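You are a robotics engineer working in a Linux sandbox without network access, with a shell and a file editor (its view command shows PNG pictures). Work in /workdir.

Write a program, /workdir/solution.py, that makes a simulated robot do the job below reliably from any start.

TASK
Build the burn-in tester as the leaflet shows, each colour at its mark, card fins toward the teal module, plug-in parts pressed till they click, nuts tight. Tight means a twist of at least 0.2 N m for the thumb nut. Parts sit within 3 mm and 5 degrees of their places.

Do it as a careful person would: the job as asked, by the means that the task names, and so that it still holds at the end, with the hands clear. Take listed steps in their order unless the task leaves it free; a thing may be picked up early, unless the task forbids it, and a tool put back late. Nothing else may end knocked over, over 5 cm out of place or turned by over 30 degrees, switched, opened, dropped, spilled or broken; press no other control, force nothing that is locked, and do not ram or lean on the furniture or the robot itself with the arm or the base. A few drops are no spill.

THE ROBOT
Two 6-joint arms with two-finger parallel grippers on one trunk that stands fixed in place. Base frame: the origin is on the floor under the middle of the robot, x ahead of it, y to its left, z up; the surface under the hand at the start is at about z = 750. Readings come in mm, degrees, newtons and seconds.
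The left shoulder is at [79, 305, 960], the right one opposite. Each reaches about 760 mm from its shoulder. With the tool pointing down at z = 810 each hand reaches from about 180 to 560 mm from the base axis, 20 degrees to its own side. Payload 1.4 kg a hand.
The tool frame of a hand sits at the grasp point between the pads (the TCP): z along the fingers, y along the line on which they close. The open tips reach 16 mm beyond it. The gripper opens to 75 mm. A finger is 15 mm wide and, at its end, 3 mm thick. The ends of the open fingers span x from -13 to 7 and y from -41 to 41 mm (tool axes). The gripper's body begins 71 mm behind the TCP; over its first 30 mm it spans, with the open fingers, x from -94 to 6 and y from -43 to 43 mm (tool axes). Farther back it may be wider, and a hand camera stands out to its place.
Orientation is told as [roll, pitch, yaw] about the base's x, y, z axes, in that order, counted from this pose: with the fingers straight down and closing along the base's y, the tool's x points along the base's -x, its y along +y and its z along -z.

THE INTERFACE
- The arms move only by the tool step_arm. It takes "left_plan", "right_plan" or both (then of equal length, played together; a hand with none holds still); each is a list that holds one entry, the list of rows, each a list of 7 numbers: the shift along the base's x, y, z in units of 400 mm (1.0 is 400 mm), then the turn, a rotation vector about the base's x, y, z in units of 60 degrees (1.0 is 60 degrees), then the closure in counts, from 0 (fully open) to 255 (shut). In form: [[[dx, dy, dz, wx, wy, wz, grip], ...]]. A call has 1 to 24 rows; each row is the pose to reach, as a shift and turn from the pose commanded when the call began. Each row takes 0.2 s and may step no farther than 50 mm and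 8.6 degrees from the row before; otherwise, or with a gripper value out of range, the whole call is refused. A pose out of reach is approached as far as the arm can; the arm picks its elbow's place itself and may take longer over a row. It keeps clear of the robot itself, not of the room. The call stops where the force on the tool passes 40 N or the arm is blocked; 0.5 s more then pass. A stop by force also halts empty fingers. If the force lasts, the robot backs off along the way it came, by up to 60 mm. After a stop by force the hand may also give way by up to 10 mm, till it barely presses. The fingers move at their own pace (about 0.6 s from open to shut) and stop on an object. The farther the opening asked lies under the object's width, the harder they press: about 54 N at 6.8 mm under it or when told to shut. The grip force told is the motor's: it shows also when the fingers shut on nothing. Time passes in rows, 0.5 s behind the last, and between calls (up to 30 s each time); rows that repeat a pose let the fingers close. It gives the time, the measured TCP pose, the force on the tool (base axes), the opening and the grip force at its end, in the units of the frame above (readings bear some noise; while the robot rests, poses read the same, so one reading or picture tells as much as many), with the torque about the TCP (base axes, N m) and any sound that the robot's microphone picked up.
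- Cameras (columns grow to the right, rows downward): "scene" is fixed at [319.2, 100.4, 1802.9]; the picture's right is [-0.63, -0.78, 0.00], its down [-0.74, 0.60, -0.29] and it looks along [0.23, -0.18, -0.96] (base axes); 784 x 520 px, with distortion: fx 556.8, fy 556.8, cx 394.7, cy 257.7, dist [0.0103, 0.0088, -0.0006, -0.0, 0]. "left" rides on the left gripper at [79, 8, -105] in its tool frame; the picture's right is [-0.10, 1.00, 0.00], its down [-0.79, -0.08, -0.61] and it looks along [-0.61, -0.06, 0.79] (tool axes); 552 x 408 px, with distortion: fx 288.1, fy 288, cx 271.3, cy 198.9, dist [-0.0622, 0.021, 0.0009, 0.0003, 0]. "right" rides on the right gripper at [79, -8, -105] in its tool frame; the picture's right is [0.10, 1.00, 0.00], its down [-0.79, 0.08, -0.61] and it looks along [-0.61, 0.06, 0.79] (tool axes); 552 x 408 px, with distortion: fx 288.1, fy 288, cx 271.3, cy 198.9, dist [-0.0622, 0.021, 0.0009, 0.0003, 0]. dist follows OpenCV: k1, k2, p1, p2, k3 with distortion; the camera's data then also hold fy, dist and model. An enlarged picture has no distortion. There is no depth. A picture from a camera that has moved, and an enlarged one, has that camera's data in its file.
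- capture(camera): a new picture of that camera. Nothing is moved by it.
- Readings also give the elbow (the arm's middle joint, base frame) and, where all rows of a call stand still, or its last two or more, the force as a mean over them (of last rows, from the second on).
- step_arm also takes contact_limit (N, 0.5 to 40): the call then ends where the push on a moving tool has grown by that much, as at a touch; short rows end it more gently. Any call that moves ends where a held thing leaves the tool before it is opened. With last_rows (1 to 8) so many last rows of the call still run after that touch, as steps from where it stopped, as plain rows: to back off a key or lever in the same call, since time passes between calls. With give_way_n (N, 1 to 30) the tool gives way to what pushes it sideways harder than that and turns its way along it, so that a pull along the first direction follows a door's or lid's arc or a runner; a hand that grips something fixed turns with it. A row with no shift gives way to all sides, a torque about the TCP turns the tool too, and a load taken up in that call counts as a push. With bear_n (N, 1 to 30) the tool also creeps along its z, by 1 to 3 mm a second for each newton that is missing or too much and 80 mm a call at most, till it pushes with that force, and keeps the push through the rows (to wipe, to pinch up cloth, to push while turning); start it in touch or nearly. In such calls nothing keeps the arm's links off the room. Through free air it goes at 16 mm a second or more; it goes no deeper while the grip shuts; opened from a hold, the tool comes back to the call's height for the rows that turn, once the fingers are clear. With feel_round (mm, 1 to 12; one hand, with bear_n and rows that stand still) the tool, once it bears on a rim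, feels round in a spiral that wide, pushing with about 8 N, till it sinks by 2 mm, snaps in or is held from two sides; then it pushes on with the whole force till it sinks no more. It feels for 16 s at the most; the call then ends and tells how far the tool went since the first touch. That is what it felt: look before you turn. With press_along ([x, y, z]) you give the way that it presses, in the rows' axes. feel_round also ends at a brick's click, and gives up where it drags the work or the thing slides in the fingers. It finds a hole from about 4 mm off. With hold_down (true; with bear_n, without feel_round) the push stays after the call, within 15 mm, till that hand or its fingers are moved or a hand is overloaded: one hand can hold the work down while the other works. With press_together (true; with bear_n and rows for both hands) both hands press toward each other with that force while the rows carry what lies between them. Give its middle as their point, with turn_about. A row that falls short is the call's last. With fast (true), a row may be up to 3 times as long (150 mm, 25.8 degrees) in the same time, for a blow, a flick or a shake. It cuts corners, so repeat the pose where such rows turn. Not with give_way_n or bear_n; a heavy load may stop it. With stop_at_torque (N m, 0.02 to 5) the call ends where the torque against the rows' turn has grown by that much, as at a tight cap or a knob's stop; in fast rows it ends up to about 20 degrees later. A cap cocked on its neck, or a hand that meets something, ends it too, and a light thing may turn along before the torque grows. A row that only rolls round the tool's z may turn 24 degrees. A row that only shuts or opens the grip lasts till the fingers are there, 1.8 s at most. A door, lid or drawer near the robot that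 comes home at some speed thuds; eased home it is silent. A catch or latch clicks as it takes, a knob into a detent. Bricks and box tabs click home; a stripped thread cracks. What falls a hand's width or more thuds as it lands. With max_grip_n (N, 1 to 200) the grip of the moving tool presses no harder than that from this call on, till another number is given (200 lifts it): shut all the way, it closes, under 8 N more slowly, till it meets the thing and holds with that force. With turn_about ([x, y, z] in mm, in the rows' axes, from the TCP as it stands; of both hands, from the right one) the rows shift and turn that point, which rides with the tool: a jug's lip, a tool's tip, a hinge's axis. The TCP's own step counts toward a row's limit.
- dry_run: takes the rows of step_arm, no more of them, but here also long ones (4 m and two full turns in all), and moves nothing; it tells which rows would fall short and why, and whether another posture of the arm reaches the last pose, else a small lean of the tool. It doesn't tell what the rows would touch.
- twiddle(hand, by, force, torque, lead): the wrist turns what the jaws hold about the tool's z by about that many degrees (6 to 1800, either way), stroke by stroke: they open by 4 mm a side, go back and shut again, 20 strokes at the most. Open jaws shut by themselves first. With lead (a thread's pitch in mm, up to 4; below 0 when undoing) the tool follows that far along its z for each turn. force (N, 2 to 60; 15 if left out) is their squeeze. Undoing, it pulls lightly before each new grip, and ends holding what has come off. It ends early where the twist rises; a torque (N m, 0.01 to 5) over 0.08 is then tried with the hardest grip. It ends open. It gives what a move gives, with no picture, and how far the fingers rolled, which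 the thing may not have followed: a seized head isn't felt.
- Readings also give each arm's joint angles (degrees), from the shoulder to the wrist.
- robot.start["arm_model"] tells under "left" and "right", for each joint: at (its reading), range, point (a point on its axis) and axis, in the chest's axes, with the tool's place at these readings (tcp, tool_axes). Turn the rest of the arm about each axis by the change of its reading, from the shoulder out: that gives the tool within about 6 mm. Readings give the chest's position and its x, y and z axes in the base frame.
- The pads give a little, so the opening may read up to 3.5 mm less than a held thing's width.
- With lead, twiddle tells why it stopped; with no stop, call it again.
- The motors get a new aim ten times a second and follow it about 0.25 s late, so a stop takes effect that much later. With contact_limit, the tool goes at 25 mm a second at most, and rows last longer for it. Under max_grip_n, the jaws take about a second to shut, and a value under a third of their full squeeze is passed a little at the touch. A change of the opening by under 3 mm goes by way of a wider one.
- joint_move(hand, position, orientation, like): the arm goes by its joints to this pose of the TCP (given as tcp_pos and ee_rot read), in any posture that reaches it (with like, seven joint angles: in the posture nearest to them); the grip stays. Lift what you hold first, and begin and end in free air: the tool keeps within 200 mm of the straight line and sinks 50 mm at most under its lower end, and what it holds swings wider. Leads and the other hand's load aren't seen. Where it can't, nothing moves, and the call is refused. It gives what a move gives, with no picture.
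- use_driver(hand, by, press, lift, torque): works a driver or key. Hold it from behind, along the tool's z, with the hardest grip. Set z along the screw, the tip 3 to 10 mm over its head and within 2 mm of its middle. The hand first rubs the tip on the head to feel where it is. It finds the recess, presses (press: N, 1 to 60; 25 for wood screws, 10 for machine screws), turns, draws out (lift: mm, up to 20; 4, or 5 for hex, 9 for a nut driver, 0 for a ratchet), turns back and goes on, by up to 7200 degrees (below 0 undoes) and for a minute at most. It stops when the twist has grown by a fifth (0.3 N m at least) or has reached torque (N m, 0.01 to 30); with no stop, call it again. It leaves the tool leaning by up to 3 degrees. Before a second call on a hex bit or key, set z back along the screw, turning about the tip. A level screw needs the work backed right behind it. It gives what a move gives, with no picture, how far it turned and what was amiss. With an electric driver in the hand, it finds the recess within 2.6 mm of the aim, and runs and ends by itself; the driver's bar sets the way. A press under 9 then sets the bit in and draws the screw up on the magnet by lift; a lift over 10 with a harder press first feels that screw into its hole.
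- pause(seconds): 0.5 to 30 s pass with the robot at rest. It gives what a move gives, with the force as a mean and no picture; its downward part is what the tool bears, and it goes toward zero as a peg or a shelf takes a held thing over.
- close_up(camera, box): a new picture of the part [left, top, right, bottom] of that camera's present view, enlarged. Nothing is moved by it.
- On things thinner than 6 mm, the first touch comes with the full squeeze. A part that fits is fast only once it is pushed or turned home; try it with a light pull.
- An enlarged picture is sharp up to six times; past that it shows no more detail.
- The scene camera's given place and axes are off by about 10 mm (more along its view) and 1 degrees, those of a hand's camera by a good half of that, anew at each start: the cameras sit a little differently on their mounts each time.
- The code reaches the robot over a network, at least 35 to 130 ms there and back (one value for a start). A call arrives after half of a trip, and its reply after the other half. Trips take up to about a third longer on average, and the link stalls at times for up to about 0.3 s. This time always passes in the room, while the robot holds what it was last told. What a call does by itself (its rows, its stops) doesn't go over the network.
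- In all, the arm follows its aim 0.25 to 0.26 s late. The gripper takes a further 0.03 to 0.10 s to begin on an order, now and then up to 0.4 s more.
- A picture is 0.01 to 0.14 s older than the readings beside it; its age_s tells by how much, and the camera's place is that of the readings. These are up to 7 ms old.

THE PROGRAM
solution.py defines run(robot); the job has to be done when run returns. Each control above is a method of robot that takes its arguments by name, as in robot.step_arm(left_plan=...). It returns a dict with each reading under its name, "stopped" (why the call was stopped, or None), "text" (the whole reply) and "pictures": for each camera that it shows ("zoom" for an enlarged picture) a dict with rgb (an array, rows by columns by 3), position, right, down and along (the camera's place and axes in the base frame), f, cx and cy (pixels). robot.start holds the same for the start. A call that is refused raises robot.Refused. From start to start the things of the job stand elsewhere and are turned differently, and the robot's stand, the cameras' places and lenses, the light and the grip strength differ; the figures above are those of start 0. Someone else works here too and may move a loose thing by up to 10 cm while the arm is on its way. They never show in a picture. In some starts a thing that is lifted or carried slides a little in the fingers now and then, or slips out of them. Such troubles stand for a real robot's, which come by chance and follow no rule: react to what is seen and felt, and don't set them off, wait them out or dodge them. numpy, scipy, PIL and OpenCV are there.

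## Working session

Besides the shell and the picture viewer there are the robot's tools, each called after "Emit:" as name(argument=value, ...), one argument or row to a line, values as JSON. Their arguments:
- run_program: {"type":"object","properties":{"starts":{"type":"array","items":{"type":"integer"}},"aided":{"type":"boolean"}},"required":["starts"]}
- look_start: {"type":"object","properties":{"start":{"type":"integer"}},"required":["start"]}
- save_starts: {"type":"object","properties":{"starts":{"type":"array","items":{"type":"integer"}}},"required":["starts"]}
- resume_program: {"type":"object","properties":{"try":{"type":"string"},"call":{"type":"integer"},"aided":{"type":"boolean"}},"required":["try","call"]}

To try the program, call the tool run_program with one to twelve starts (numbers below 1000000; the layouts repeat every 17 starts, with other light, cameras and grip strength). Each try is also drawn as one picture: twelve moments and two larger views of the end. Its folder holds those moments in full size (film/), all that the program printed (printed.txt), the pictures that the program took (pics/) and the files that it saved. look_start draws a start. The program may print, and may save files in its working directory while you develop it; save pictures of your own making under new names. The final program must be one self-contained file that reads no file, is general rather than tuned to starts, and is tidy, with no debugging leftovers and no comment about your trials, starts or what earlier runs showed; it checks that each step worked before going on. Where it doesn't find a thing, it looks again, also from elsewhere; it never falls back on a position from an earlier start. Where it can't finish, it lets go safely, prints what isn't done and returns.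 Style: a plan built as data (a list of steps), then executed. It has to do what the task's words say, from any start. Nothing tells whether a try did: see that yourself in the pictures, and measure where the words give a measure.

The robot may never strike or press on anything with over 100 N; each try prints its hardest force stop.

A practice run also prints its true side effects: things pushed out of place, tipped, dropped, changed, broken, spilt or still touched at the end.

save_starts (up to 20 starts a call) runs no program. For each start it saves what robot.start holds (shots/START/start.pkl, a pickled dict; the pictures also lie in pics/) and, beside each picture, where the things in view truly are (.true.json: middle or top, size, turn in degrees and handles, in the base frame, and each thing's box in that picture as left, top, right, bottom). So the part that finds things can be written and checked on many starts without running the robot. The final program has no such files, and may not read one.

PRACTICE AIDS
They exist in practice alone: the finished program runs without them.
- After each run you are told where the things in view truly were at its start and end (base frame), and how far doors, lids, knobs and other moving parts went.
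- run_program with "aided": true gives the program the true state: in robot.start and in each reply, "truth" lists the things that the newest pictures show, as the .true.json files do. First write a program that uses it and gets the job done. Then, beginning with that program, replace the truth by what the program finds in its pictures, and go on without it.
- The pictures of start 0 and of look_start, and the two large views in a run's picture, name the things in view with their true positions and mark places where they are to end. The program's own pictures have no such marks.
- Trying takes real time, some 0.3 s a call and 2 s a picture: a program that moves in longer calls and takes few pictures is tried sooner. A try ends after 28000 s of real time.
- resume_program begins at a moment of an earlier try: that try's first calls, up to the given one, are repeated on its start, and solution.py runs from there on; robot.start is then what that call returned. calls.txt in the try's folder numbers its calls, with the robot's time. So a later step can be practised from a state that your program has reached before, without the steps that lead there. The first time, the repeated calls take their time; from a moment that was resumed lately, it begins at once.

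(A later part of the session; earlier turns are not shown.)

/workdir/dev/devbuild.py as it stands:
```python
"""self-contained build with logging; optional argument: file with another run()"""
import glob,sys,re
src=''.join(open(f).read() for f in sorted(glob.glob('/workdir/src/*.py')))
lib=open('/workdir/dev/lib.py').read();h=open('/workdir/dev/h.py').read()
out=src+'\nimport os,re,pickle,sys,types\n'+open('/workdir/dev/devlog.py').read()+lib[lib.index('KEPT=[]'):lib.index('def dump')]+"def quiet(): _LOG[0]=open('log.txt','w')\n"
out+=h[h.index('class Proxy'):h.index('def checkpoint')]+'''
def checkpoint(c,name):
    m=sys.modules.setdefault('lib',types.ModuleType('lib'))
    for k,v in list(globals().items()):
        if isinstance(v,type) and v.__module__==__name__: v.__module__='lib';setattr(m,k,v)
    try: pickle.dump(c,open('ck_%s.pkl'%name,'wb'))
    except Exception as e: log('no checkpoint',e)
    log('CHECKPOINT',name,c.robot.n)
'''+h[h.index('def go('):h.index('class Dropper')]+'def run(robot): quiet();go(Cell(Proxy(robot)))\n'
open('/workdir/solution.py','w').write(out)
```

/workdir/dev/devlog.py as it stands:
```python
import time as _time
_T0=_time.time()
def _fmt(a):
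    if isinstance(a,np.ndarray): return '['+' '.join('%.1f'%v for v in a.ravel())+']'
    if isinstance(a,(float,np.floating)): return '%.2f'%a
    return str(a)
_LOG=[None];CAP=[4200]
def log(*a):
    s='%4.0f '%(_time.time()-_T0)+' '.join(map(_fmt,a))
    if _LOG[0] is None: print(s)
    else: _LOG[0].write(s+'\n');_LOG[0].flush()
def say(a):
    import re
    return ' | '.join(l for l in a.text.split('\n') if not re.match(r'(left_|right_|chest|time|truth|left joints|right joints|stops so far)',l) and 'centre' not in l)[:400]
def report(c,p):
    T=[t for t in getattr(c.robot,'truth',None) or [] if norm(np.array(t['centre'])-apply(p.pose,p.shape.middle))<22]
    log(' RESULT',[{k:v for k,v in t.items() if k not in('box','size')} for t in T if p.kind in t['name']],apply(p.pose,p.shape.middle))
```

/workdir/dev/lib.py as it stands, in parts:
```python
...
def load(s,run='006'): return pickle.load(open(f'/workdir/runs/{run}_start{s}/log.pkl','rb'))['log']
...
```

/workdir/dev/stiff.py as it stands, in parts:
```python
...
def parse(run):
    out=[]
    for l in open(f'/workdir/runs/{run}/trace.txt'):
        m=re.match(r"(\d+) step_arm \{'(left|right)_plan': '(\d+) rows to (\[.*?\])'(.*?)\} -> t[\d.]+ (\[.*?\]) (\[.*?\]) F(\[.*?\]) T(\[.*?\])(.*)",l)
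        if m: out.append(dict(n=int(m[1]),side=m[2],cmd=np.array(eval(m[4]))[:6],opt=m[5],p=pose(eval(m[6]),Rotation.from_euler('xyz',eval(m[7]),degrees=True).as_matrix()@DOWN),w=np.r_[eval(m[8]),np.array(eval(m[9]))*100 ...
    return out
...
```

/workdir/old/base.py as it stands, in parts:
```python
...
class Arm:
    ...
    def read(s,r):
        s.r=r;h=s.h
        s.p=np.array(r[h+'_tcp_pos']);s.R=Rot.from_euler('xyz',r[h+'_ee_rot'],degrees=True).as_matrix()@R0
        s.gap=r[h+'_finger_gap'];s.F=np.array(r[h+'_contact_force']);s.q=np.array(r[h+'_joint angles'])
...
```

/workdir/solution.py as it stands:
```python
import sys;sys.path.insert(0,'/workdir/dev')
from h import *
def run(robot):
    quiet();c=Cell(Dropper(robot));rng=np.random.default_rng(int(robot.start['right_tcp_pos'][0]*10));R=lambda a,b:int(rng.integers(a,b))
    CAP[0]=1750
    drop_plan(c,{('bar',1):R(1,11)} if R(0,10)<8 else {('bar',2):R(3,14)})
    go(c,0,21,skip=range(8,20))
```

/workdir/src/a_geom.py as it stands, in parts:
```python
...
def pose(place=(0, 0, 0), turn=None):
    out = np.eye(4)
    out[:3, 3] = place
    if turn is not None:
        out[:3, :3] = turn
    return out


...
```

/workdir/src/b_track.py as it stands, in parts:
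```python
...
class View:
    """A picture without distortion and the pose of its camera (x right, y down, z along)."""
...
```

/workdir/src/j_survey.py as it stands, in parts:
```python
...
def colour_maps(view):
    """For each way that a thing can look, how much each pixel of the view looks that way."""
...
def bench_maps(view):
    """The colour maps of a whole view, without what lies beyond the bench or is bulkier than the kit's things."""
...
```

View /workdir/pics/m.png

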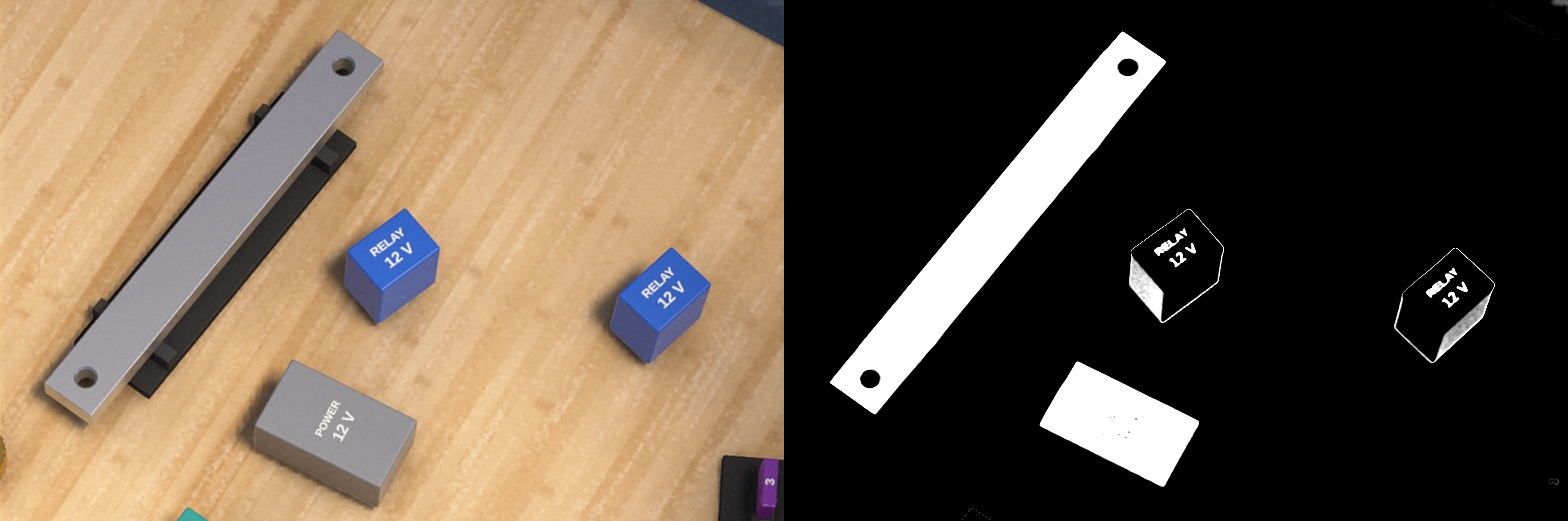

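```bash
cd /workdir; python dev/devbuild.py; python -c "import ast;ast.parse(open('solution.py').read())"; tail -5 solution.py; grep -n CAP solution.py dev/devlog.py| head; df -h /workdir | tail -1
```

```text
        if not ok:
            checkpoint(c,'fail%d'%n);give_up(c);print('NOT DONE',n,step.title);bad+=1
            if bad>most or n<4: return
    print('done')
def run(robot): quiet();go(Cell(Proxy(robot)))
solution.py:2390:_LOG=[None];CAP=[4200]
solution.py:2413:            if _time.time()-_T0>CAP[0]: raise TimeoutError
solution.py:2439:        except TimeoutError: print('TIME CAP',n,step.title);return
dev/devlog.py:7:_LOG=[None];CAP=[4200]
/dev/vda        252G   35G   47G  43% /
```

Emit:
run_program(
  starts=[49,50,51,52,53,54,55,56,57,58,59,60],
)

```text
start 49: the program ran to its end; ended at 1143 s after 734 calls; force stops 0; side effects: none; picture: runs/035_start49/film.png
truly, at the start (base frame, mm): retaining bar middle [656.0, -364.0, 766.0], turned -79.0 degrees; fan cartridge middle [614.0, 248.0, 784.0], turned -78.0 degrees; fan cartridge middle [634.0, 154.0, 784.0], turned -78.0 degrees; plug-in relay middle [569.0, -401.0, 767.0], turned -79.0 degrees; plug-in relay middle [659.0, -487.0, 767.0], turned -80.0 degrees; power module middle [555.0, -351.0, 763.0], turned -84.0 degrees; network module middle [578.0, -291.0, 763.0], turned -89.0 degrees; red computer card middle [504.0, 173.0, 786.0], turned -74.0 degrees; yellow computer card middle [521.0, 111.0, 786.0], turned -74.0 degrees; green computer card middle [486.0, 234.0, 786.0], turned -74.0 degrees; white computer card middle [512.0, 142.0, 786.0], turned -74.0 degrees; orange computer card middle [495.0, 203.0, 786.0], turned -74.0 degrees; purple blade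 fuse middle [449.0, -350.0, 764.0], turned -119.0 degrees; orange blade fuse middle [466.0, -319.0, 764.0], turned -119.0 degrees; orange blade fuse middle [431.0, -381.0, 764.0], turned -119.0 degrees; purple blade fuse middle [396.0, -444.0, 764.0], turned -119.0 degrees
truly, at the end (base frame, mm): retaining bar middle [420.0, -85.0, 834.0], turned -91.0 degrees; fan cartridge middle [478.0, -122.0, 793.0], turned -92.0 degrees; fan cartridge middle [480.0, -50.0, 793.0], turned -91.0 degrees; plug-in relay middle [464.0, -192.0, 780.0], turned -91.0 degrees; plug-in relay middle [469.0, 20.0, 780.0], turned -91.0 degrees; power module middle [365.0, 23.0, 776.0], turned -91.0 degrees; network module middle [360.0, -189.0, 777.0], turned -91.0 degrees; red computer card middle [421.0, -33.0, 797.0], turned -91.0 degrees; yellow computer card middle [421.0, -59.0, 797.0], turned -91.0 degrees; green computer card middle [420.0, -85.0, 797.0], turned -91.0 degrees; white computer card middle [420.0, -111.0, 797.0], turned -91.0 degrees; orange computer card middle [419.0, -137.0, 797.0], turned -91.0 degrees; purple blade fuse middle [350.0, -109.0, 774.0], turned -91.0 degrees; orange blade fuse middle [349.0, -135.0, 774.0], turned -91.0 degrees; orange blade fuse middle [350.0, -83.0, 774.0], turned -91.0 degrees; purple blade fuse middle [351.0, -31.0, 774.0], turned -91.0 degrees
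done

start 50: the program ran to its end; ended at 1119 s after 734 calls; force stops 0; side effects: none; picture: runs/035_start50/film.png
truly, at the start (base frame, mm): retaining bar middle [672.0, -398.0, 766.0], turned -91.0 degrees; fan cartridge middle [634.0, 212.0, 784.0], turned -73.0 degrees; fan cartridge middle [662.0, 120.0, 784.0], turned -73.0 degrees; plug-in relay middle [625.0, -386.0, 767.0], turned -97.0 degrees; plug-in relay middle [570.0, -466.0, 767.0], turned -100.0 degrees; power module middle [561.0, -354.0, 763.0], turned -99.0 degrees; network module middle [568.0, -265.0, 763.0], turned -90.0 degrees; red computer card middle [516.0, 184.0, 786.0], turned -86.0 degrees; yellow computer card middle [520.0, 120.0, 786.0], turned -86.0 degrees; green computer card middle [511.0, 248.0, 786.0], turned -86.0 degrees; white computer card middle [518.0, 152.0, 786.0], turned -86.0 degrees; orange computer card middle [514.0, 216.0, 786.0], turned -86.0 degrees; purple blade fuse middle [474.0, -318.0, 764.0], turned -97.0 degrees; orange blade fuse middle [479.0, -282.0, 764.0], turned -97.0 degrees; orange blade fuse middle [470.0, -353.0, 764.0], turned -97.0 degrees; purple blade fuse middle [461.0, -425.0, 764.0], turned -97.0 degrees
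truly, at the end (base frame, mm): retaining bar middle [405.0, -81.0, 834.0], turned -95.0 degrees; fan cartridge middle [461.0, -120.0, 793.0], turned -94.0 degrees; fan cartridge middle [467.0, -48.0, 793.0], turned -94.0 degrees; plug-in relay middle [459.0, 22.0, 780.0], turned -95.0 degrees; plug-in relay middle [442.0, -189.0, 780.0], turned -95.0 degrees; power module middle [356.0, 30.0, 776.0], turned -95.0 degrees; network module middle [340.0, -181.0, 776.0], turned -94.0 degrees; red computer card middle [409.0, -28.0, 797.0], turned -94.0 degrees; yellow computer card middle [407.0, -54.0, 797.0], turned -94.0 degrees; green computer card middle [405.0, -80.0, 797.0], turned -94.0 degrees; white computer card middle [403.0, -106.0, 797.0], turned -94.0 degrees; orange computer card middle [401.0, -132.0, 797.0], turned -94.0 degrees; purple blade fuse middle [333.0, -100.0, 774.0], turned -94.0 degrees; orange blade fuse middle [331.0, -126.0, 774.0], turned -94.0 degrees; orange blade fuse middle [335.0, -74.0, 774.0], turned -95.0 degrees; purple blade fuse middle [339.0, -22.0, 774.0], turned -94.0 degrees
done

start 51: the program ran to its end; ended at 1225 s after 747 calls; force stops 0; side effects: none; picture: runs/035_start51/film.png
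truly, at the start (base frame, mm): retaining bar middle [696.0, -336.0, 766.0], turned -83.0 degrees; fan cartridge middle [590.0, 283.0, 784.0], turned -56.0 degrees; fan cartridge middle [643.0, 203.0, 784.0], turned -56.0 degrees; plug-in relay middle [554.0, -280.0, 767.0], turned -127.0 degrees; plug-in relay middle [562.0, -387.0, 767.0], turned -125.0 degrees; power module middle [614.0, -304.0, 763.0], turned -98.0 degrees; network module middle [619.0, -240.0, 763.0], turned -76.0 degrees; red computer card middle [474.0, 170.0, 786.0], turned -90.0 degrees; yellow computer card middle [473.0, 106.0, 786.0], turned -90.0 degrees; green computer card middle [474.0, 234.0, 786.0], turned -90.0 degrees; white computer card middle [473.0, 138.0, 786.0], turned -90.0 degrees; orange computer card middle [474.0, 202.0, 786.0], turned -90.0 degrees; purple blade fuse middle [479.0, -288.0, 764.0], turned -109.0 degrees; orange blade fuse middle [491.0, -254.0, 764.0], turned -109.0 degrees; orange blade fuse middle [467.0, -322.0, 764.0], turned -109.0 degrees; purple blade fuse middle [444.0, -391.0, 764.0], turned -109.0 degrees
truly, at the end (base frame, mm): retaining bar middle [420.0, -70.0, 834.0], turned -91.0 degrees; fan cartridge middle [478.0, -108.0, 793.0], turned -91.0 degrees; fan cartridge middle [480.0, -36.0, 793.0], turned -91.0 degrees; plug-in relay middle [468.0, 34.0, 780.0], turned -90.0 degrees; plug-in relay middle [464.0, -177.0, 780.0], turned -91.0 degrees; power module middle [365.0, 37.0, 776.0], turned -91.0 degrees; network module middle [361.0, -175.0, 776.0], turned -91.0 degrees; red computer card middle [421.0, -19.0, 797.0], turned -91.0 degrees; yellow computer card middle [421.0, -45.0, 797.0], turned -91.0 degrees; green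 computer card middle [420.0, -71.0, 797.0], turned -91.0 degrees; white computer card middle [420.0, -96.0, 797.0], turned -91.0 degrees; orange computer card middle [419.0, -123.0, 797.0], turned -91.0 degrees; purple blade fuse middle [350.0, -95.0, 774.0], turned -91.0 degrees; orange blade fuse middle [349.0, -121.0, 774.0], turned -91.0 degrees; orange blade fuse middle [350.0, -70.0, 774.0], turned -91.0 degrees; purple blade fuse middle [351.0, -18.0, 774.0], turned -91.0 degrees
done

start 52: the program ran to its end; ended at 1217 s after 773 calls; force stops 0; side effects: none; picture: runs/035_start52/film.png
truly, at the start (base frame, mm): retaining bar middle [644.0, -330.0, 766.0], turned -100.0 degrees; fan cartridge middle [572.0, 279.0, 784.0], turned -86.0 degrees; fan cartridge middle [579.0, 183.0, 784.0], turned -86.0 degrees; plug-in relay middle [467.0, -262.0, 767.0], turned -115.0 degrees; plug-in relay middle [597.0, -462.0, 767.0], turned -89.0 degrees; power module middle [573.0, -285.0, 763.0], turned -95.0 degrees; network module middle [567.0, -225.0, 763.0], turned -88.0 degrees; red computer card middle [435.0, 204.0, 786.0], turned -94.0 degrees; yellow computer card middle [430.0, 140.0, 786.0], turned -94.0 degrees; green computer card middle [439.0, 268.0, 786.0], turned -94.0 degrees; white computer card middle [432.0, 172.0, 786.0], turned -94.0 degrees; orange computer card middle [437.0, 236.0, 786.0], turned -94.0 degrees; purple blade fuse middle [395.0, -208.0, 764.0], turned -104.0 degrees; orange blade fuse middle [404.0, -173.0, 764.0], turned -104.0 degrees; orange blade fuse middle [386.0, -243.0, 764.0], turned -104.0 degrees; purple blade fuse middle [369.0, -313.0, 764.0], turned -104.0 degrees
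truly, at the end (base frame, mm): retaining bar middle [427.0, -28.0, 834.0], turned -87.0 degrees; fan cartridge middle [487.0, -60.0, 793.0], turned -87.0 degrees; fan cartridge middle [483.0, 12.0, 793.0], turned -87.0 degrees; plug-in relay middle [478.0, -131.0, 780.0], turned -86.0 degrees; plug-in relay middle [466.0, 81.0, 780.0], turned -87.0 degrees; power module middle [363.0, 75.0, 776.0], turned -87.0 degrees; network module middle [375.0, -137.0, 776.0], turned -87.0 degrees; red computer card middle [423.0, 24.0, 797.0], turned -86.0 degrees; yellow computer card middle [425.0, -2.0, 797.0], turned -87.0 degrees; green computer card middle [426.0, -28.0, 797.0], turned -87.0 degrees; white computer card middle [428.0, -54.0, 797.0], turned -86.0 degrees; orange computer card middle [429.0, -80.0, 797.0], turned -86.0 degrees; purple blade fuse middle [358.0, -58.0, 774.0], turned -86.0 degrees; orange blade fuse middle [355.0, -6.0, 774.0], turned -86.0 degrees; orange blade fuse middle [360.0, -84.0, 774.0], turned -86.0 degrees; purple blade fuse middle [354.0, 20.0, 774.0], turned -86.0 degrees
tighten nut 2 of 2: the chassis is not where it was
done

start 53: the program ran to its end; ended at 24 s after 23 calls; force stops 0; side effects: none; picture: runs/035_start53/film.png
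truly, at the start (base frame, mm): retaining bar middle [645.0, -339.0, 766.0], turned -100.0 degrees; fan cartridge middle [625.0, 235.0, 784.0], turned -57.0 degrees; fan cartridge middle [677.0, 154.0, 784.0], turned -57.0 degrees; plug-in relay middle [520.0, -374.0, 767.0], turned -67.0 degrees; plug-in relay middle [498.0, -297.0, 767.0], turned -82.0 degrees; power module middle [561.0, -308.0, 763.0], turned -87.0 degrees; network module middle [577.0, -222.0, 763.0], turned -90.0 degrees; red computer card middle [411.0, 201.0, 786.0], turned -95.0 degrees; yellow computer card middle [405.0, 138.0, 786.0], turned -95.0 degrees; green computer card middle [417.0, 265.0, 786.0], turned -95.0 degrees; white computer card middle [408.0, 169.0, 786.0], turned -95.0 degrees; orange computer card middle [414.0, 233.0, 786.0], turned -95.0 degrees; purple blade fuse middle [421.0, -207.0, 764.0], turned -89.0 degrees; orange blade fuse middle [421.0, -171.0, 764.0], turned -89.0 degrees; orange blade fuse middle [422.0, -243.0, 764.0], turned -89.0 degrees; purple blade fuse middle [422.0, -315.0, 764.0], turned -89.0 degrees
truly, at the end (base frame, mm): retaining bar middle [645.0, -339.0, 766.0], turned -100.0 degrees; fan cartridge middle [625.0, 235.0, 784.0], turned -57.0 degrees; fan cartridge middle [677.0, 154.0, 784.0], turned -57.0 degrees; plug-in relay middle [520.0, -374.0, 767.0], turned -67.0 degrees; plug-in relay middle [498.0, -297.0, 767.0], turned -82.0 degrees; power module middle [561.0, -308.0, 763.0], turned -87.0 degrees; network module middle [577.0, -222.0, 763.0], turned -90.0 degrees; red computer card middle [411.0, 201.0, 786.0], turned -95.0 degrees; yellow computer card middle [405.0, 138.0, 786.0], turned -95.0 degrees; green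 computer card middle [417.0, 265.0, 786.0], turned -95.0 degrees; white computer card middle [408.0, 169.0, 786.0], turned -95.0 degrees; orange computer card middle [414.0, 233.0, 786.0], turned -95.0 degrees; purple blade fuse middle [421.0, -207.0, 764.0], turned -89.0 degrees; orange blade fuse middle [421.0, -171.0, 764.0], turned -89.0 degrees; orange blade fuse middle [422.0, -243.0, 764.0], turned -89.0 degrees; purple blade fuse middle [422.0, -315.0, 764.0], turned -89.0 degrees
find the chassis and read its marks: the chassis is nowhere to be seen
find the chassis and read its marks: the chassis is nowhere to be seen
find the chassis and read its marks: the chassis is nowhere to be seen
find the chassis and read its marks: the chassis is nowhere to be seen
find the chassis and read its marks: the chassis is nowhere to be seen
find the chassis and read its marks: the chassis is nowhere to be seen
find the chassis and read its marks: the chassis is nowhere to be seen
NOT DONE 0 find the chassis and read its marks

start 54: the program ran to its end; ended at 800 s after 569 calls; force stops 0; side effects: none; picture: runs/035_start54/film.png
truly, at the start (base frame, mm): retaining bar middle [653.0, -340.0, 766.0], turned -87.0 degrees; fan cartridge middle [693.0, 201.0, 784.0], turned -95.0 degrees; fan cartridge middle [684.0, 106.0, 784.0], turned -95.0 degrees; plug-in relay middle [545.0, -410.0, 767.0], turned -63.0 degrees; plug-in relay middle [695.0, -491.0, 767.0], turned -97.0 degrees; power module middle [582.0, -343.0, 763.0], turned -82.0 degrees; network module middle [575.0, -286.0, 763.0], turned -102.0 degrees; red computer card middle [539.0, 189.0, 786.0], turned -97.0 degrees; yellow computer card middle [531.0, 126.0, 786.0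], turned -97.0 degrees; green computer card middle [546.0, 253.0, 786.0], turned -97.0 degrees; white computer card middle [535.0, 157.0, 786.0], turned -97.0 degrees; orange computer card middle [543.0, 221.0, 786.0], turned -97.0 degrees; purple blade fuse middle [455.0, -319.0, 764.0], turned -91.0 degrees; orange blade fuse middle [456.0, -283.0, 764.0], turned -91.0 degrees; orange blade fuse middle [455.0, -355.0, 764.0], turned -91.0 degrees; purple blade fuse middle [454.0, -427.0, 764.0], turned -91.0 degrees
truly, at the end (base frame, mm): retaining bar middle [653.0, -340.0, 766.0], turned -87.0 degrees; fan cartridge middle [477.0, -106.0, 793.0], turned -91.0 degrees; fan cartridge middle [478.0, -33.0, 793.0], turned -91.0 degrees; plug-in relay middle [462.0, -175.0, 780.0], turned -91.0 degrees; plug-in relay middle [467.0, 37.0, 780.0], turned -92.0 degrees; power module middle [364.0, 40.0, 776.0], turned -92.0 degrees; network module middle [359.0, -173.0, 776.0], turned -91.0 degrees; red computer card middle [420.0, -17.0, 797.0], turned -91.0 degrees; yellow computer card middle [419.0, -42.0, 797.0], turned -91.0 degrees; green computer card middle [418.0, -68.0, 797.0], turned -91.0 degrees; white computer card middle [418.0, -94.0, 797.0], turned -91.0 degrees; orange computer card middle [417.0, -120.0, 797.0], turned -91.0 degrees; purple blade fuse middle [348.0, -92.0, 773.0], turned -91.0 degrees; orange blade fuse middle [347.0, -119.0, 773.0], turned -91.0 degrees; orange blade fuse middle [348.0, -67.0, 773.0], turned -91.0 degrees; purple blade fuse middle [386.0, -418.0, 753.0], turned -105.0 degrees
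fit fuse 2 of 5: the orange fuse is not where it was
fit fuse 2 of 5: the fingers missed the orange fuse
fit fuse 2 of 5: no hand can bring a fuse to its seat
fit fuse 2 of 5: no hand can bring a fuse to its seat
fit fuse 2 of 5: no hand can bring a fuse to its seat
fit fuse 2 of 5: no hand can bring a fuse to its seat
fit fuse 2 of 5: no hand can bring a fuse to its seat
NOT DONE 18 fit fuse 2 of 5

start 55: the program ran to its end; ended at 1205 s after 786 calls; force stops 0; side effects: none; picture: runs/035_start55/film.png
truly, at the start (base frame, mm): retaining bar middle [660.0, -298.0, 766.0], turned -94.0 degrees; fan cartridge middle [625.0, 302.0, 784.0], turned -89.0 degrees; fan cartridge middle [625.0, 206.0, 784.0], turned -89.0 degrees; plug-in relay middle [563.0, -361.0, 767.0], turned -119.0 degrees; plug-in relay middle [546.0, -426.0, 767.0], turned -118.0 degrees; power module middle [558.0, -288.0, 763.0], turned -83.0 degrees; network module middle [557.0, -223.0, 763.0], turned -86.0 degrees; red computer card middle [484.0, 206.0, 786.0], turned -82.0 degrees; yellow computer card middle [493.0, 142.0, 786.0], turned -82.0 degrees; green computer card middle [475.0, 269.0, 786.0], turned -82.0 degrees; white computer card middle [488.0, 174.0, 786.0], turned -82.0 degrees; orange computer card middle [479.0, 237.0, 786.0], turned -82.0 degrees; purple blade fuse middle [392.0, -205.0, 764.0], turned -102.0 degrees; orange blade fuse middle [399.0, -170.0, 764.0], turned -102.0 degrees; orange blade fuse middle [384.0, -240.0, 764.0], turned -102.0 degrees; purple blade fuse middle [370.0, -311.0, 764.0], turned -102.0 degrees
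truly, at the end (base frame, mm): retaining bar middle [417.0, -21.0, 834.0], turned -89.0 degrees; fan cartridge middle [477.0, -55.0, 793.0], turned -88.0 degrees; fan cartridge middle [475.0, 17.0, 793.0], turned -88.0 degrees; plug-in relay middle [466.0, -125.0, 780.0], turned -89.0 degrees; plug-in relay middle [460.0, 87.0, 780.0], turned -88.0 degrees; power module middle [357.0, 83.0, 777.0], turned -88.0 degrees; network module middle [363.0, -128.0, 776.0], turned -89.0 degrees; red computer card middle [416.0, 31.0, 797.0], turned -88.0 degrees; yellow computer card middle [416.0, 5.0, 797.0], turned -88.0 degrees; green computer card middle [417.0, -21.0, 797.0], turned -88.0 degrees; white computer card middle [418.0, -47.0, 797.0], turned -89.0 degrees; orange computer card middle [418.0, -73.0, 797.0], turned -88.0 degrees; purple blade fuse middle [348.0, -49.0, 774.0], turned -89.0 degrees; orange blade fuse middle [346.0, 4.0, 774.0], turned -88.0 degrees; orange blade fuse middle [349.0, -75.0, 774.0], turned -88.0 degrees; purple blade fuse middle [346.0, 30.0, 774.0], turned -88.0 degrees
done

start 56: the program ran to its end; ended at 222 s after 85 calls; force stops 0; side effects: none; picture: runs/035_start56/film.png
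truly, at the start (base frame, mm): retaining bar middle [644.0, -344.0, 766.0], turned -93.0 degrees; fan cartridge middle [566.0, 256.0, 784.0], turned -60.0 degrees; fan cartridge middle [613.0, 172.0, 784.0], turned -60.0 degrees; plug-in relay middle [563.0, -358.0, 767.0], turned -92.0 degrees; plug-in relay middle [553.0, -451.0, 767.0], turned -50.0 degrees; power module middle [568.0, -285.0, 763.0], turned -89.0 degrees; network module middle [557.0, -220.0, 763.0], turned -94.0 degrees; red computer card middle [407.0, 193.0, 786.0], turned -124.0 degrees; yellow computer card middle [372.0, 140.0, 786.0], turned -124.0 degrees; green computer card middle [443.0, 247.0, 786.0], turned -124.0 degrees; white computer card middle [390.0, 167.0, 786.0], turned -124.0 degrees; orange computer card middle [425.0, 220.0, 786.0], turned -124.0 degrees; purple blade fuse middle [368.0, -256.0, 764.0], turned -65.0 degrees; orange blade fuse middle [353.0, -223.0, 764.0], turned -65.0 degrees; orange blade fuse middle [383.0, -288.0, 764.0], turned -65.0 degrees; purple blade fuse middle [413.0, -354.0, 764.0], turned -65.0 degrees
truly, at the end (base frame, mm): retaining bar middle [644.0, -344.0, 766.0], turned -93.0 degrees; fan cartridge middle [566.0, 256.0, 784.0], turned -60.0 degrees; fan cartridge middle [613.0, 172.0, 784.0], turned -60.0 degrees; plug-in relay middle [563.0, -358.0, 767.0], turned -92.0 degrees; plug-in relay middle [553.0, -451.0, 767.0], turned -50.0 degrees; power module middle [568.0, -285.0, 763.0], turned -89.0 degrees; network module middle [557.0, -220.0, 763.0], turned -94.0 degrees; red computer card middle [407.0, 193.0, 786.0], turned -124.0 degrees; yellow computer card middle [372.0, 140.0, 786.0], turned -124.0 degrees;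 green computer card middle [443.0, 247.0, 786.0], turned -124.0 degrees; white computer card middle [390.0, 167.0, 786.0], turned -124.0 degrees; orange computer card middle [425.0, 220.0, 786.0], turned -124.0 degrees; purple blade fuse middle [368.0, -256.0, 764.0], turned -65.0 degrees; orange blade fuse middle [353.0, -223.0, 764.0], turned -65.0 degrees; orange blade fuse middle [383.0, -288.0, 764.0], turned -65.0 degrees; purple blade fuse middle [413.0, -354.0, 764.0], turned -65.0 degrees
find the chassis and read its marks: the right arm was stopped on its way
find the chassis and read its marks: the right arm was stopped on its way
find the chassis and read its marks: the right arm was stopped on its way
find the chassis and read its marks: the right arm was stopped on its way
find the chassis and read its marks: the right arm was stopped on its way
find the chassis and read its marks: the right arm was stopped on its way
find the chassis and read its marks: the right arm was stopped on its way
NOT DONE 0 find the chassis and read its marks

start 57: the program ran to its end; ended at 1136 s after 726 calls; force stops 0; side effects: none; picture: runs/035_start57/film.png
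truly, at the start (base frame, mm): retaining bar middle [662.0, -338.0, 766.0], turned -88.0 degrees; fan cartridge middle [676.0, 266.0, 784.0], turned -74.0 degrees; fan cartridge middle [703.0, 174.0, 784.0], turned -74.0 degrees; plug-in relay middle [510.0, -390.0, 767.0], turned -94.0 degrees; plug-in relay middle [514.0, -438.0, 767.0], turned -117.0 degrees; power module middle [563.0, -308.0, 763.0], turned -86.0 degrees; network module middle [563.0, -233.0, 763.0], turned -90.0 degrees; red computer card middle [459.0, 218.0, 786.0], turned -113.0 degrees; yellow computer card middle [434.0, 159.0, 786.0], turned -113.0 degrees; green computer card middle [484.0, 277.0, 786.0], turned -113.0 degrees; white computer card middle [446.0, 188.0, 786.0], turned -113.0 degrees; orange computer card middle [471.0, 247.0, 786.0], turned -113.0 degrees; purple blade fuse middle [374.0, -262.0, 764.0], turned -66.0 degrees; orange blade fuse middle [359.0, -229.0, 764.0], turned -66.0 degrees; orange blade fuse middle [388.0, -295.0, 764.0], turned -66.0 degrees; purple blade fuse middle [418.0, -361.0, 764.0], turned -66.0 degrees
truly, at the end (base frame, mm): retaining bar middle [422.0, -42.0, 834.0], turned -91.0 degrees; fan cartridge middle [481.0, -78.0, 793.0], turned -91.0 degrees; fan cartridge middle [482.0, -6.0, 793.0], turned -91.0 degrees; plug-in relay middle [466.0, -148.0, 780.0], turned -91.0 degrees; plug-in relay middle [470.0, 64.0, 780.0], turned -91.0 degrees; power module middle [367.0, 66.0, 776.0], turned -90.0 degrees; network module middle [363.0, -146.0, 776.0], turned -91.0 degrees; red computer card middle [423.0, 11.0, 797.0], turned -91.0 degrees; yellow computer card middle [422.0, -15.0, 797.0], turned -91.0 degrees; green computer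 card middle [422.0, -41.0, 797.0], turned -91.0 degrees; white computer card middle [422.0, -67.0, 797.0], turned -91.0 degrees; orange computer card middle [421.0, -93.0, 797.0], turned -91.0 degrees; purple blade fuse middle [352.0, -66.0, 774.0], turned -91.0 degrees; orange blade fuse middle [351.0, -92.0, 774.0], turned -90.0 degrees; orange blade fuse middle [352.0, -40.0, 774.0], turned -91.0 degrees; purple blade fuse middle [353.0, 12.0, 774.0], turned -90.0 degrees
done

start 58: the program ran to its end; ended at 1100 s after 708 calls; force stops 0; side effects: none; picture: runs/035_start58/film.png
truly, at the start (base frame, mm): retaining bar middle [649.0, -316.0, 766.0], turned -104.0 degrees; fan cartridge middle [620.0, 235.0, 784.0], turned -81.0 degrees; fan cartridge middle [636.0, 140.0, 784.0], turned -81.0 degrees; plug-in relay middle [493.0, -287.0, 767.0], turned -83.0 degrees; plug-in relay middle [464.0, -445.0, 767.0], turned -80.0 degrees; power module middle [562.0, -303.0, 763.0], turned -97.0 degrees; network module middle [560.0, -222.0, 763.0], turned -87.0 degrees; red computer card middle [431.0, 206.0, 786.0], turned -95.0 degrees; yellow computer card middle [425.0, 143.0, 786.0], turned -95.0 degrees; green computer card middle [437.0, 270.0, 786.0], turned -95.0 degrees; white computer card middle [428.0, 174.0, 786.0], turned -95.0 degrees; orange computer card middle [434.0, 238.0, 786.0], turned -95.0 degrees; purple blade fuse middle [389.0, -241.0, 764.0], turned -111.0 degrees; orange blade fuse middle [402.0, -208.0, 764.0], turned -111.0 degrees; orange blade fuse middle [376.0, -275.0, 764.0], turned -111.0 degrees; purple blade fuse middle [351.0, -342.0, 764.0], turned -111.0 degrees
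truly, at the end (base frame, mm): retaining bar middle [409.0, -32.0, 834.0], turned -91.0 degrees; fan cartridge middle [468.0, -69.0, 793.0], turned -91.0 degrees; fan cartridge middle [469.0, 4.0, 793.0], turned -90.0 degrees; plug-in relay middle [457.0, 73.0, 780.0], turned -91.0 degrees; plug-in relay middle [454.0, -138.0, 780.0], turned -91.0 degrees; power module middle [354.0, 75.0, 776.0], turned -91.0 degrees; network module middle [350.0, -137.0, 776.0], turned -91.0 degrees; red computer card middle [410.0, 20.0, 797.0], turned -91.0 degrees; yellow computer card middle [410.0, -6.0, 797.0], turned -91.0 degrees; green computer card middle [409.0, -32.0, 797.0], turned -91.0 degrees; white computer card middle [409.0, -58.0, 797.0], turned -91.0 degrees; orange computer card middle [408.0, -84.0, 797.0], turned -91.0 degrees; purple blade fuse middle [339.0, -56.0, 774.0], turned -91.0 degrees; orange blade fuse middle [339.0, -30.0, 774.0], turned -92.0 degrees; orange blade fuse middle [338.0, -83.0, 774.0], turned -91.0 degrees; purple blade fuse middle [340.0, 22.0, 774.0], turned -91.0 degrees
fit nut 2 of 2: the nut has moved
done

start 59: the program ran to its end; ended at 1282 s after 823 calls; force stops 0; side effects: none; picture: runs/035_start59/film.png
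truly, at the start (base frame, mm): retaining bar middle [636.0, -362.0, 766.0], turned -88.0 degrees; fan cartridge middle [645.0, 189.0, 784.0], turned -105.0 degrees; fan cartridge middle [620.0, 96.0, 784.0], turned -105.0 degrees; plug-in relay middle [563.0, -420.0, 767.0], turned -98.0 degrees; plug-in relay middle [574.0, -499.0, 767.0], turned -116.0 degrees; power module middle [570.0, -336.0, 763.0], turned -86.0 degrees; network module middle [561.0, -277.0, 763.0], turned -98.0 degrees; red computer card middle [500.0, 182.0, 786.0], turned -68.0 degrees; yellow computer card middle [524.0, 123.0, 786.0], turned -68.0 degrees; green computer card middle [475.0, 241.0, 786.0], turned -68.0 degrees; white computer card middle [512.0, 153.0, 786.0], turned -68.0 degrees; orange computer card middle [488.0, 212.0, 786.0], turned -68.0 degrees; purple blade fuse middle [483.0, -316.0, 764.0], turned -84.0 degrees; orange blade fuse middle [479.0, -281.0, 764.0], turned -84.0 degrees; orange blade fuse middle [487.0, -352.0, 764.0], turned -84.0 degrees; purple blade fuse middle [495.0, -424.0, 764.0], turned -84.0 degrees
truly, at the end (base frame, mm): retaining bar middle [412.0, -74.0, 834.0], turned -92.0 degrees; fan cartridge middle [472.0, -41.0, 793.0], turned -92.0 degrees; fan cartridge middle [470.0, -113.0, 793.0], turned -92.0 degrees; plug-in relay middle [455.0, -182.0, 780.0], turned -92.0 degrees; plug-in relay middle [461.0, 30.0, 780.0], turned -92.0 degrees; power module middle [358.0, 33.0, 776.0], turned -91.0 degrees; network module middle [351.0, -179.0, 776.0], turned -92.0 degrees; red computer card middle [413.0, -23.0, 797.0], turned -91.0 degrees; yellow computer card middle [413.0, -50.0, 797.0], turned -91.0 degrees; green computer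 card middle [412.0, -75.0, 797.0], turned -92.0 degrees; white computer card middle [411.0, -101.0, 797.0], turned -92.0 degrees; orange computer card middle [410.0, -127.0, 797.0], turned -92.0 degrees; purple blade fuse middle [341.0, -98.0, 774.0], turned -91.0 degrees; orange blade fuse middle [340.0, -125.0, 774.0], turned -92.0 degrees; orange blade fuse middle [342.0, -73.0, 774.0], turned -91.0 degrees; purple blade fuse middle [344.0, -21.0, 774.0], turned -92.0 degrees
fit nut 1 of 2: the nut slipped out of the fingers
done

start 60: the program ran to its end; ended at 1100 s after 680 calls; force stops 0; side effects: none; picture: runs/035_start60/film.png
truly, at the start (base frame, mm): retaining bar middle [659.0, -384.0, 766.0], turned -98.0 degrees; fan cartridge middle [677.0, 210.0, 784.0], turned -103.0 degrees; fan cartridge middle [656.0, 117.0, 784.0], turned -103.0 degrees; plug-in relay middle [599.0, -412.0, 767.0], turned -99.0 degrees; plug-in relay middle [543.0, -434.0, 767.0], turned -85.0 degrees; power module middle [558.0, -333.0, 763.0], turned -107.0 degrees; network module middle [558.0, -268.0, 763.0], turned -85.0 degrees; red computer card middle [528.0, 185.0, 786.0], turned -105.0 degrees; yellow computer card middle [511.0, 123.0, 786.0], turned -105.0 degrees; green computer card middle [544.0, 247.0, 786.0], turned -105.0 degrees; white computer card middle [519.0, 154.0, 786.0], turned -105.0 degrees; orange computer card middle [536.0, 216.0, 786.0], turned -105.0 degrees; purple blade fuse middle [448.0, -318.0, 764.0], turned -70.0 degrees; orange blade fuse middle [436.0, -284.0, 764.0], turned -70.0 degrees; orange blade fuse middle [460.0, -352.0, 764.0], turned -70.0 degrees; purple blade fuse middle [485.0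, -420.0, 764.0], turned -70.0 degrees
truly, at the end (base frame, mm): retaining bar middle [412.0, -70.0, 834.0], turned -94.0 degrees; fan cartridge middle [469.0, -109.0, 793.0], turned -93.0 degrees; fan cartridge middle [473.0, -37.0, 793.0], turned -93.0 degrees; plug-in relay middle [465.0, 33.0, 780.0], turned -93.0 degrees; plug-in relay middle [452.0, -178.0, 780.0], turned -94.0 degrees; power module middle [362.0, 40.0, 776.0], turned -93.0 degrees; network module middle [348.0, -172.0, 776.0], turned -94.0 degrees; red computer card middle [415.0, -18.0, 797.0], turned -93.0 degrees; yellow computer card middle [414.0, -44.0, 797.0], turned -93.0 degrees; green computer card middle [412.0, -70.0, 797.0], turned -93.0 degrees; white computer card middle [411.0, -96.0, 797.0], turned -93.0 degrees; orange computer card middle [409.0, -122.0, 797.0], turned -93.0 degrees; purple blade fuse middle [341.0, -91.0, 774.0], turned -94.0 degrees; orange blade fuse middle [339.0, -117.0, 774.0], turned -94.0 degrees; orange blade fuse middle [342.0, -65.0, 774.0], turned -93.0 degrees; purple blade fuse middle [346.0, -14.0, 774.0], turned -94.0 degrees
done
```

```bash
cd /workdir; cp -r src src_bak7; head -20 runs/035_start53/log.txt; ls runs/035_start53/pics | head; echo; head -30 runs/035_start56/log.txt; cut -c1-330 runs/035_start56/trace.txt | head -30
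```

```text
   0 #### STEP 0 find the chassis and read its marks
   0 CHECKPOINT 0 0
   4   miss left [0.2 1.3 -1.2 -0.0 0.1 -0.1] [0.0 0.0 0.0 0.0 0.0 0.0]
   6   miss right [0.5 0.0 -0.6 0.3 0.1 -0.2] [0.0 0.0 0.0 0.0 0.0 0.0]
   8 TROUBLE find the chassis and read its marks the chassis is nowhere to be seen
  12 TROUBLE find the chassis and read its marks the chassis is nowhere to be seen
  15 TROUBLE find the chassis and read its marks the chassis is nowhere to be seen
  19 TROUBLE find the chassis and read its marks the chassis is nowhere to be seen
  24 TROUBLE find the chassis and read its marks the chassis is nowhere to be seen
  29 TROUBLE find the chassis and read its marks the chassis is nowhere to be seen
  33 TROUBLE find the chassis and read its marks the chassis is nowhere to be seen
  33 CHECKPOINT fail0 21
000_left.json
000_left.png
000_right.json
000_right.png
000_scene.json
000_scene.png
004_scene.json
004_scene.png
007_scene.json
007_scene.png

   0 #### STEP 0 find the chassis and read its marks
   0 CHECKPOINT 0 0
   2   miss left [-3.1 -1.8 -0.4 -0.2 0.8 -0.3] [0.0 0.0 0.0 0.0 0.0 0.0]
   3   miss right [1.4 0.3 -0.5 0.3 -0.1 -0.0] [0.0 0.0 0.0 0.0 0.0 0.0]
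  11   locate chassis 0.34 0.42 0.30 324 [611.2 -92.1 39.1 0.8 -2.1 89.6]
  27 TROUBLE find the chassis and read its marks the right arm was stopped on its way
  39   resync right [20.3 2.7 2.5 -3.4 3.3 0.4] [0.0 0.0 0.0 0.0 0.0 0.0]
  40   miss right [-0.2 0.5 1.4 -0.4 -0.3 0.0] [0.0 0.0 0.0 0.0 0.0 0.0]
  51   locate chassis 0.43 0.44 0.27 342 [615.3 -99.4 -3.8 -0.5 1.3 89.5]
  61   locate chassis 0.34 0.42 0.34 272 [538.7 -98.9 -4.8 -0.9 1.4 89.4]
  91 TROUBLE find the chassis and read its marks the right arm was stopped on its way
  98   resync right [-3.2 -0.7 2.1 0.1 -0.2 0.2] [0.0 0.0 0.0 0.0 0.0 0.0]
 106   miss right [0.9 1.4 -1.2 0.1 0.2 -0.1] [0.0 0.0 0.0 0.0 0.0 0.0]
 115   locate chassis 0.43 0.43 0.26 308 [544.0 -101.8 -20.1 0.5 3.7 89.1]
 123   locate chassis 0.34 0.42 0.34 275 [538.8 -99.0 -5.1 -0.8 1.3 89.4]
 149 TROUBLE find the chassis and read its marks the right arm was stopped on its way
 157   resync right [-0.8 1.7 1.0 -0.1 -0.5 0.1] [0.0 0.0 0.0 0.0 0.0 0.0]
 165   miss right [-0.4 0.0 1.5 -0.2 -0.3 -0.1] [0.0 0.0 0.0 0.0 0.0 0.0]
 173   locate chassis 0.43 0.43 0.35 252 [537.8 -98.1 0.4 0.1 2.2 89.3]
 179   locate chassis 0.34 0.42 0.26 287 [538.4 -98.6 -2.9 -0.5 1.7 89.4]
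 203 TROUBLE find the chassis and read its marks the right arm was stopped on its way
 209   resync right [-0.1 -2.3 0.6 -0.0 -0.3 0.2] [0.0 0.0 0.0 0.0 0.0 0.0]
 215   miss right [-0.0 1.3 0.7 0.1 0.1 0.0] [0.0 0.0 0.0 0.0 0.0 0.0]
 224   locate chassis 0.43 0.43 0.30 281 [551.4 -108.1 -55.2 -2.5 -1.5 90.0]
 231   locate chassis 0.34 0.42 0.30 329 [611.5 -92.4 37.6 0.6 -2.4 89.7]
 252 TROUBLE find the chassis and read its marks the right arm was stopped on its way
 262   resync right [11.4 2.7 -1.2 -1.1 0.6 0.5] [0.0 0.0 0.0 0.0 0.0 0.0]
 263   miss right [-3.3 -0.4 0.8 -0.2 0.1 -0.3] [0.0 0.0 0.0 0.0 0.0 0.0]
 272   locate chassis 0.43 0.43 0.31 287 [551.2 -108.0 -54.5 -2.5 -1.2 90.0]
 278   locate chassis 0.34 0.42 0.25 275 [573.1 -100.4 -11.0 -0.3 4.5 89.2]
1 step_arm {'left_plan': '6 rows to [-113.6, 29.3, -18.9, -1.0, -0.1, 9.5, 0.0]'} -> t1.9 [203.1, 401.8, 960.4] [0.1, -0.8, 10.3] F[1.6, 0.3, 0.9] T[0.03, -0.02, 0.04] g75.1/0.0 
2 step_arm {'right_plan': '6 rows to [-64.2, -67.7, -43.1, -0.7, -0.1, -10.0, 0.0]'} -> t3.6 [198.6, -360.3, 960.5] [-0.3, 0.0, -10.0] F[2.1, -0.1, 0.8] T[0.02, 0.06, -0.01] g75.1/0.1 
3 capture {'camera': 'scene'} -> 
4 close_up {'camera': 'scene', 'box': [263, 87, 536, 268]} -> 
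5 step_arm {'right_plan': '24 rows to [432.3, 34.5, -62.2, -15.3, -13.7, 111.1, 0.0]'} -> t12.9 [631.2, -326.4, 902.1] [-18.1, 0.9, 101.6] F[3.2, -1.0, 1.4] T[0.02, 0.09, -0.01] g75.1/0.0 
6 step_arm {'right_plan': '14 rows to [88.6, 43.3, -10.6, -1.0, 19.0, 23.1, 0.0]'} -> t15.8 [627.2, -290.9, 898.1] [-10.7, 0.7, 121.3] F[-6.5, -0.2, -0.6] T[-0.03, -0.53, -0.05] g75.1/0.0 right hand out of reach, approached as far as the arm can: row 10 (row 10: joint 4, 6 at its end (1 is at the shoulder); short by 9.0 mm and 1
7 step_arm {'right_plan': '5 rows to [92.2, 9.2, -10.8, -0.9, 12.4, 4.0, 0.0]'} -> t18.7 [622.7, -290.9, 888.4] [-9.2, 0.0, 121.3] F[1.2, 0.4, -1.2] T[-0.01, -0.31, 0.0] g75.1/0.0 right hand out of reach, approached as far as the arm can: row 2 (row 2: joint 4, 6 at its end (1 is at the shoulder); short by 30.0 mm and 4.0 degree
8 step_arm {'left_plan': '3 rows to [1.4, 1.0, 0.5, 0.2, 0.1, 0.2, 0.0]'} -> t19.8 [202.3, 401.6, 960.5] [0.2, -0.5, 10.3] F[-2.9, -1.9, -3.3] T[0.08, -0.05, -0.02] g75.1/0.0 
9 step_arm {'right_plan': '3 rows to [0.0, 0.0, 0.0, 0.0, 0.0, 0.0, 0.0]'} -> t21.0 [619.1, -291.3, 886.4] [-8.4, -0.5, 121.3] F[-1.5, -1.1, -1.5] T[-0.01, -0.29, -0.01] g75.1/0.1 
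10 step_arm {'right_plan': '1 rows to [0.0, 0.0, 0.0, 0.0, 0.0, 0.0, 0.0]'} -> t21.7 [619.1, -291.3, 886.4] [-8.4, -0.5, 121.3] F[-1.4, 0.8, -1.1] T[0.02, -0.23, -0.06] g75.1/0.1 
11 step_arm {'right_plan': '5 rows to [-10.4, -6.2, 56.7, 0.1, 0.6, 0.1, 0.0]'} -> t22.9 [623.1, -291.9, 895.2] [-9.8, 0.1, 121.2] F[0.1, 0.9, -1.8] T[0.03, -0.49, -0.02] g75.1/0.0 right hand out of reach, approached as far as the arm can: row 2 (row 2: joint 4, 6 at its end (1 is at the shoulder); short by 17.0 mm and 1.0 degre
12 step_arm {'right_plan': '24 rows to [-425.6, -68.3, 64.8, 6.7, 10.0, -131.2, 0.0]'} -> t28.8 [179.7, -362.7, 957.5] [3.9, -2.6, -10.5] F[-0.3, 0.3, 1.7] T[0.01, 0.02, 0.07] g75.1/0.1 
13 step_arm {'right_plan': '1 rows to [24.8, 1.6, 2.7, -3.5, 2.9, 0.8, 0.0]'} -> t29.6 [200.2, -360.5, 958.6] [0.3, 0.4, -10.0] F[0.2, -1.9, -1.8] T[0.05, -0.06, 0.04] g75.1/0.2 
14 capture {'camera': 'scene'} -> 
15 close_up {'camera': 'scene', 'box': [248, 72, 528, 258]} -> 
16 close_up {'camera': 'scene', 'box': [263, 87, 535, 268]} -> 
17 step_arm {'right_plan': '24 rows to [408.5, 52.6, -64.8, -8.4, -9.3, 123.2, 0.0]'} -> t41.8 [610.7, -308.7, 898.7] [-10.6, 0.9, 113.1] F[-12.6, -0.9, -1.6] T[0.01, -0.09, -0.07] g75.1/0.1 
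18 step_arm {'right_plan': '8 rows to [35.4, 17.8, -6.7, -0.2, 12.0, 11.3, 0.0]'} -> t43.6 [593.0, -292.6, 889.2] [-4.6, -1.3, 121.7] F[-15.6, -2.2, -2.8] T[-0.09, -0.06, 0.08] g75.1/0.0 right hand out of reach, approached as far as the arm can: row 6 (row 6: joint 6 at its end (1 is at the shoulder); short by 20.0 mm and 3.0 de
19 step_arm {'right_plan': '20 rows to [53.0, 1.8, -1.6, 0.9, 6.2, 3.0, 0.0]'} -> t51.6 [470.9, -292.6, 899.6] [-13.1, 3.8, 123.0] F[-7.1, -1.2, -1.7] T[0.02, -0.1, -0.02] g75.1/0.1 right hand out of reach, approached as far as the arm can: row 14 (row 14: joint 6 at its end (1 is at the shoulder); short by 12.0 mm and 1.0 degre
20 step_arm {'left_plan': '3 rows to [-0.8, -0.2, 0.1, 0.0, 0.3, -0.0, 0.0]'} -> t52.8 [202.2, 401.2, 960.4] [0.1, -0.4, 10.2] F[0.6, -0.2, 0.9] T[-0.02, 0.0, 0.01] g75.1/0.0 
21 step_arm {'right_plan': '3 rows to [0.0, 0.0, 0.0, 0.0, 0.0, 0.0, 0.0]'} -> t54.1 [471.1, -292.6, 899.9] [-13.1, 3.9, 123.0] F[-2.6, -0.5, 0.2] T[0.01, -0.03, 0.02] g75.1/0.1 
22 step_arm {'right_plan': '1 rows to [0.0, 0.0, 0.0, 0.0, 0.0, 0.0, 0.0]'} -> t54.8 [471.1, -292.6, 899.9] [-13.1, 3.9, 123.0] F[-1.9, -0.8, -0.9] T[-0.03, -0.03, -0.01] g75.1/0.2 
23 step_arm {'right_plan': '12 rows to [-134.4, -5.2, 53.4, -0.2, -5.9, -0.1, 0.0]'} -> t57.9 [341.9, -296.7, 951.2] [-18.0, 7.1, 122.3] F[1.4, 0.6, 0.2] T[0.01, -0.06, 0.03] g75.1/0.0 
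24 step_arm {'right_plan': '24 rows to [-141.7, -61.8, 9.1, 20.1, 13.9, -132.2, 0.0]'} -> t63.4 [199.0, -361.4, 961.2] [-0.1, -0.2, -10.0] F[2.3, -0.5, 1.4] T[-0.01, -0.02, 0.03] g75.1/0.1 
25 step_arm {'right_plan': '1 rows to [0.0, -0.0, 0.0, -0.0, -0.0, 0.0, 0.0]'} -> t64.2 [199.1, -361.4, 961.2] [-0.1, -0.2, -9.9] F[0.5, -0.2, 0.3] T[-0.03, 0.0, 0.06] g75.1/0.0 
26 capture {'camera': 'scene'} -> 
27 close_up {'camera': 'scene', 'box': [266, 102, 542, 285]} -> 
28 close_up {'camera': 'scene', 'box': [263, 87, 535, 268]} -> 
29 step_arm {'right_plan': '24 rows to [413.4, 50.9, -66.2, -8.1, -10.2, 123.5, 0.0]'} -> t76.2 [611.4, -310.5, 896.9] [-11.0, 0.4, 113.4] F[-12.2, -1.1, -2.2] T[0.03, 0.0, -0.03] g75.1/0.0 
30 step_arm {'right_plan': '8 rows to [35.5, 18.0, -6.9, -0.1, 12.0, 11.4, 0.0]'} -> t78.0 [587.9, -293.1, 890.4] [-4.1, -2.6, 121.3] F[-13.8, -1.3, -3.3] T[0.02, -0.08, -0.09] g75.1/0.2 right hand out of reach, approached as far as the arm can: row 6 (row 6: joint 6 at its end (1 is at the shoulder); short by 23.0 mm and 3.0 de
```

```bash
cd /workdir; cat > /tmp/c1.py <<'E'
from h import *
import json
ims=[]
for s in (53,56):
    f=sorted(glob.glob('/workdir/runs/035_start%d/pics/*_scene.json'%s))[1]
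    d=json.load(open(f));d['rgb']=cv2.imread(f[:-4]+'png')[...,::-1].copy();v=View(d)
    m=colour_maps(v);b=bench_maps(v)
    show=lambda m:(np.dstack([m['dark'],m['pcb'],m['wood']])*255).clip(0,255).astype(np.uint8)
    ims.append(np.hstack([v.rgb[...,::-1],show(b)]))
    print(s,v.pose[:3,3],v.f)
cv2.imwrite('/workdir/pics/m.png',np.vstack(ims))
E
dev/py /tmp/c1.py; ls runs/035_start56/pics | head -12
```

```text
53 [  33.3  620.4 1176.1] 665.6
56 [ 372.9    5.7 1828.9] 473.4
000_left.json
000_left.png
000_right.json
000_right.png
000_scene.json
000_scene.png
003_scene.json
003_scene.png
004_zoom.json
004_zoom.png
017_scene.json
017_scene.png
```

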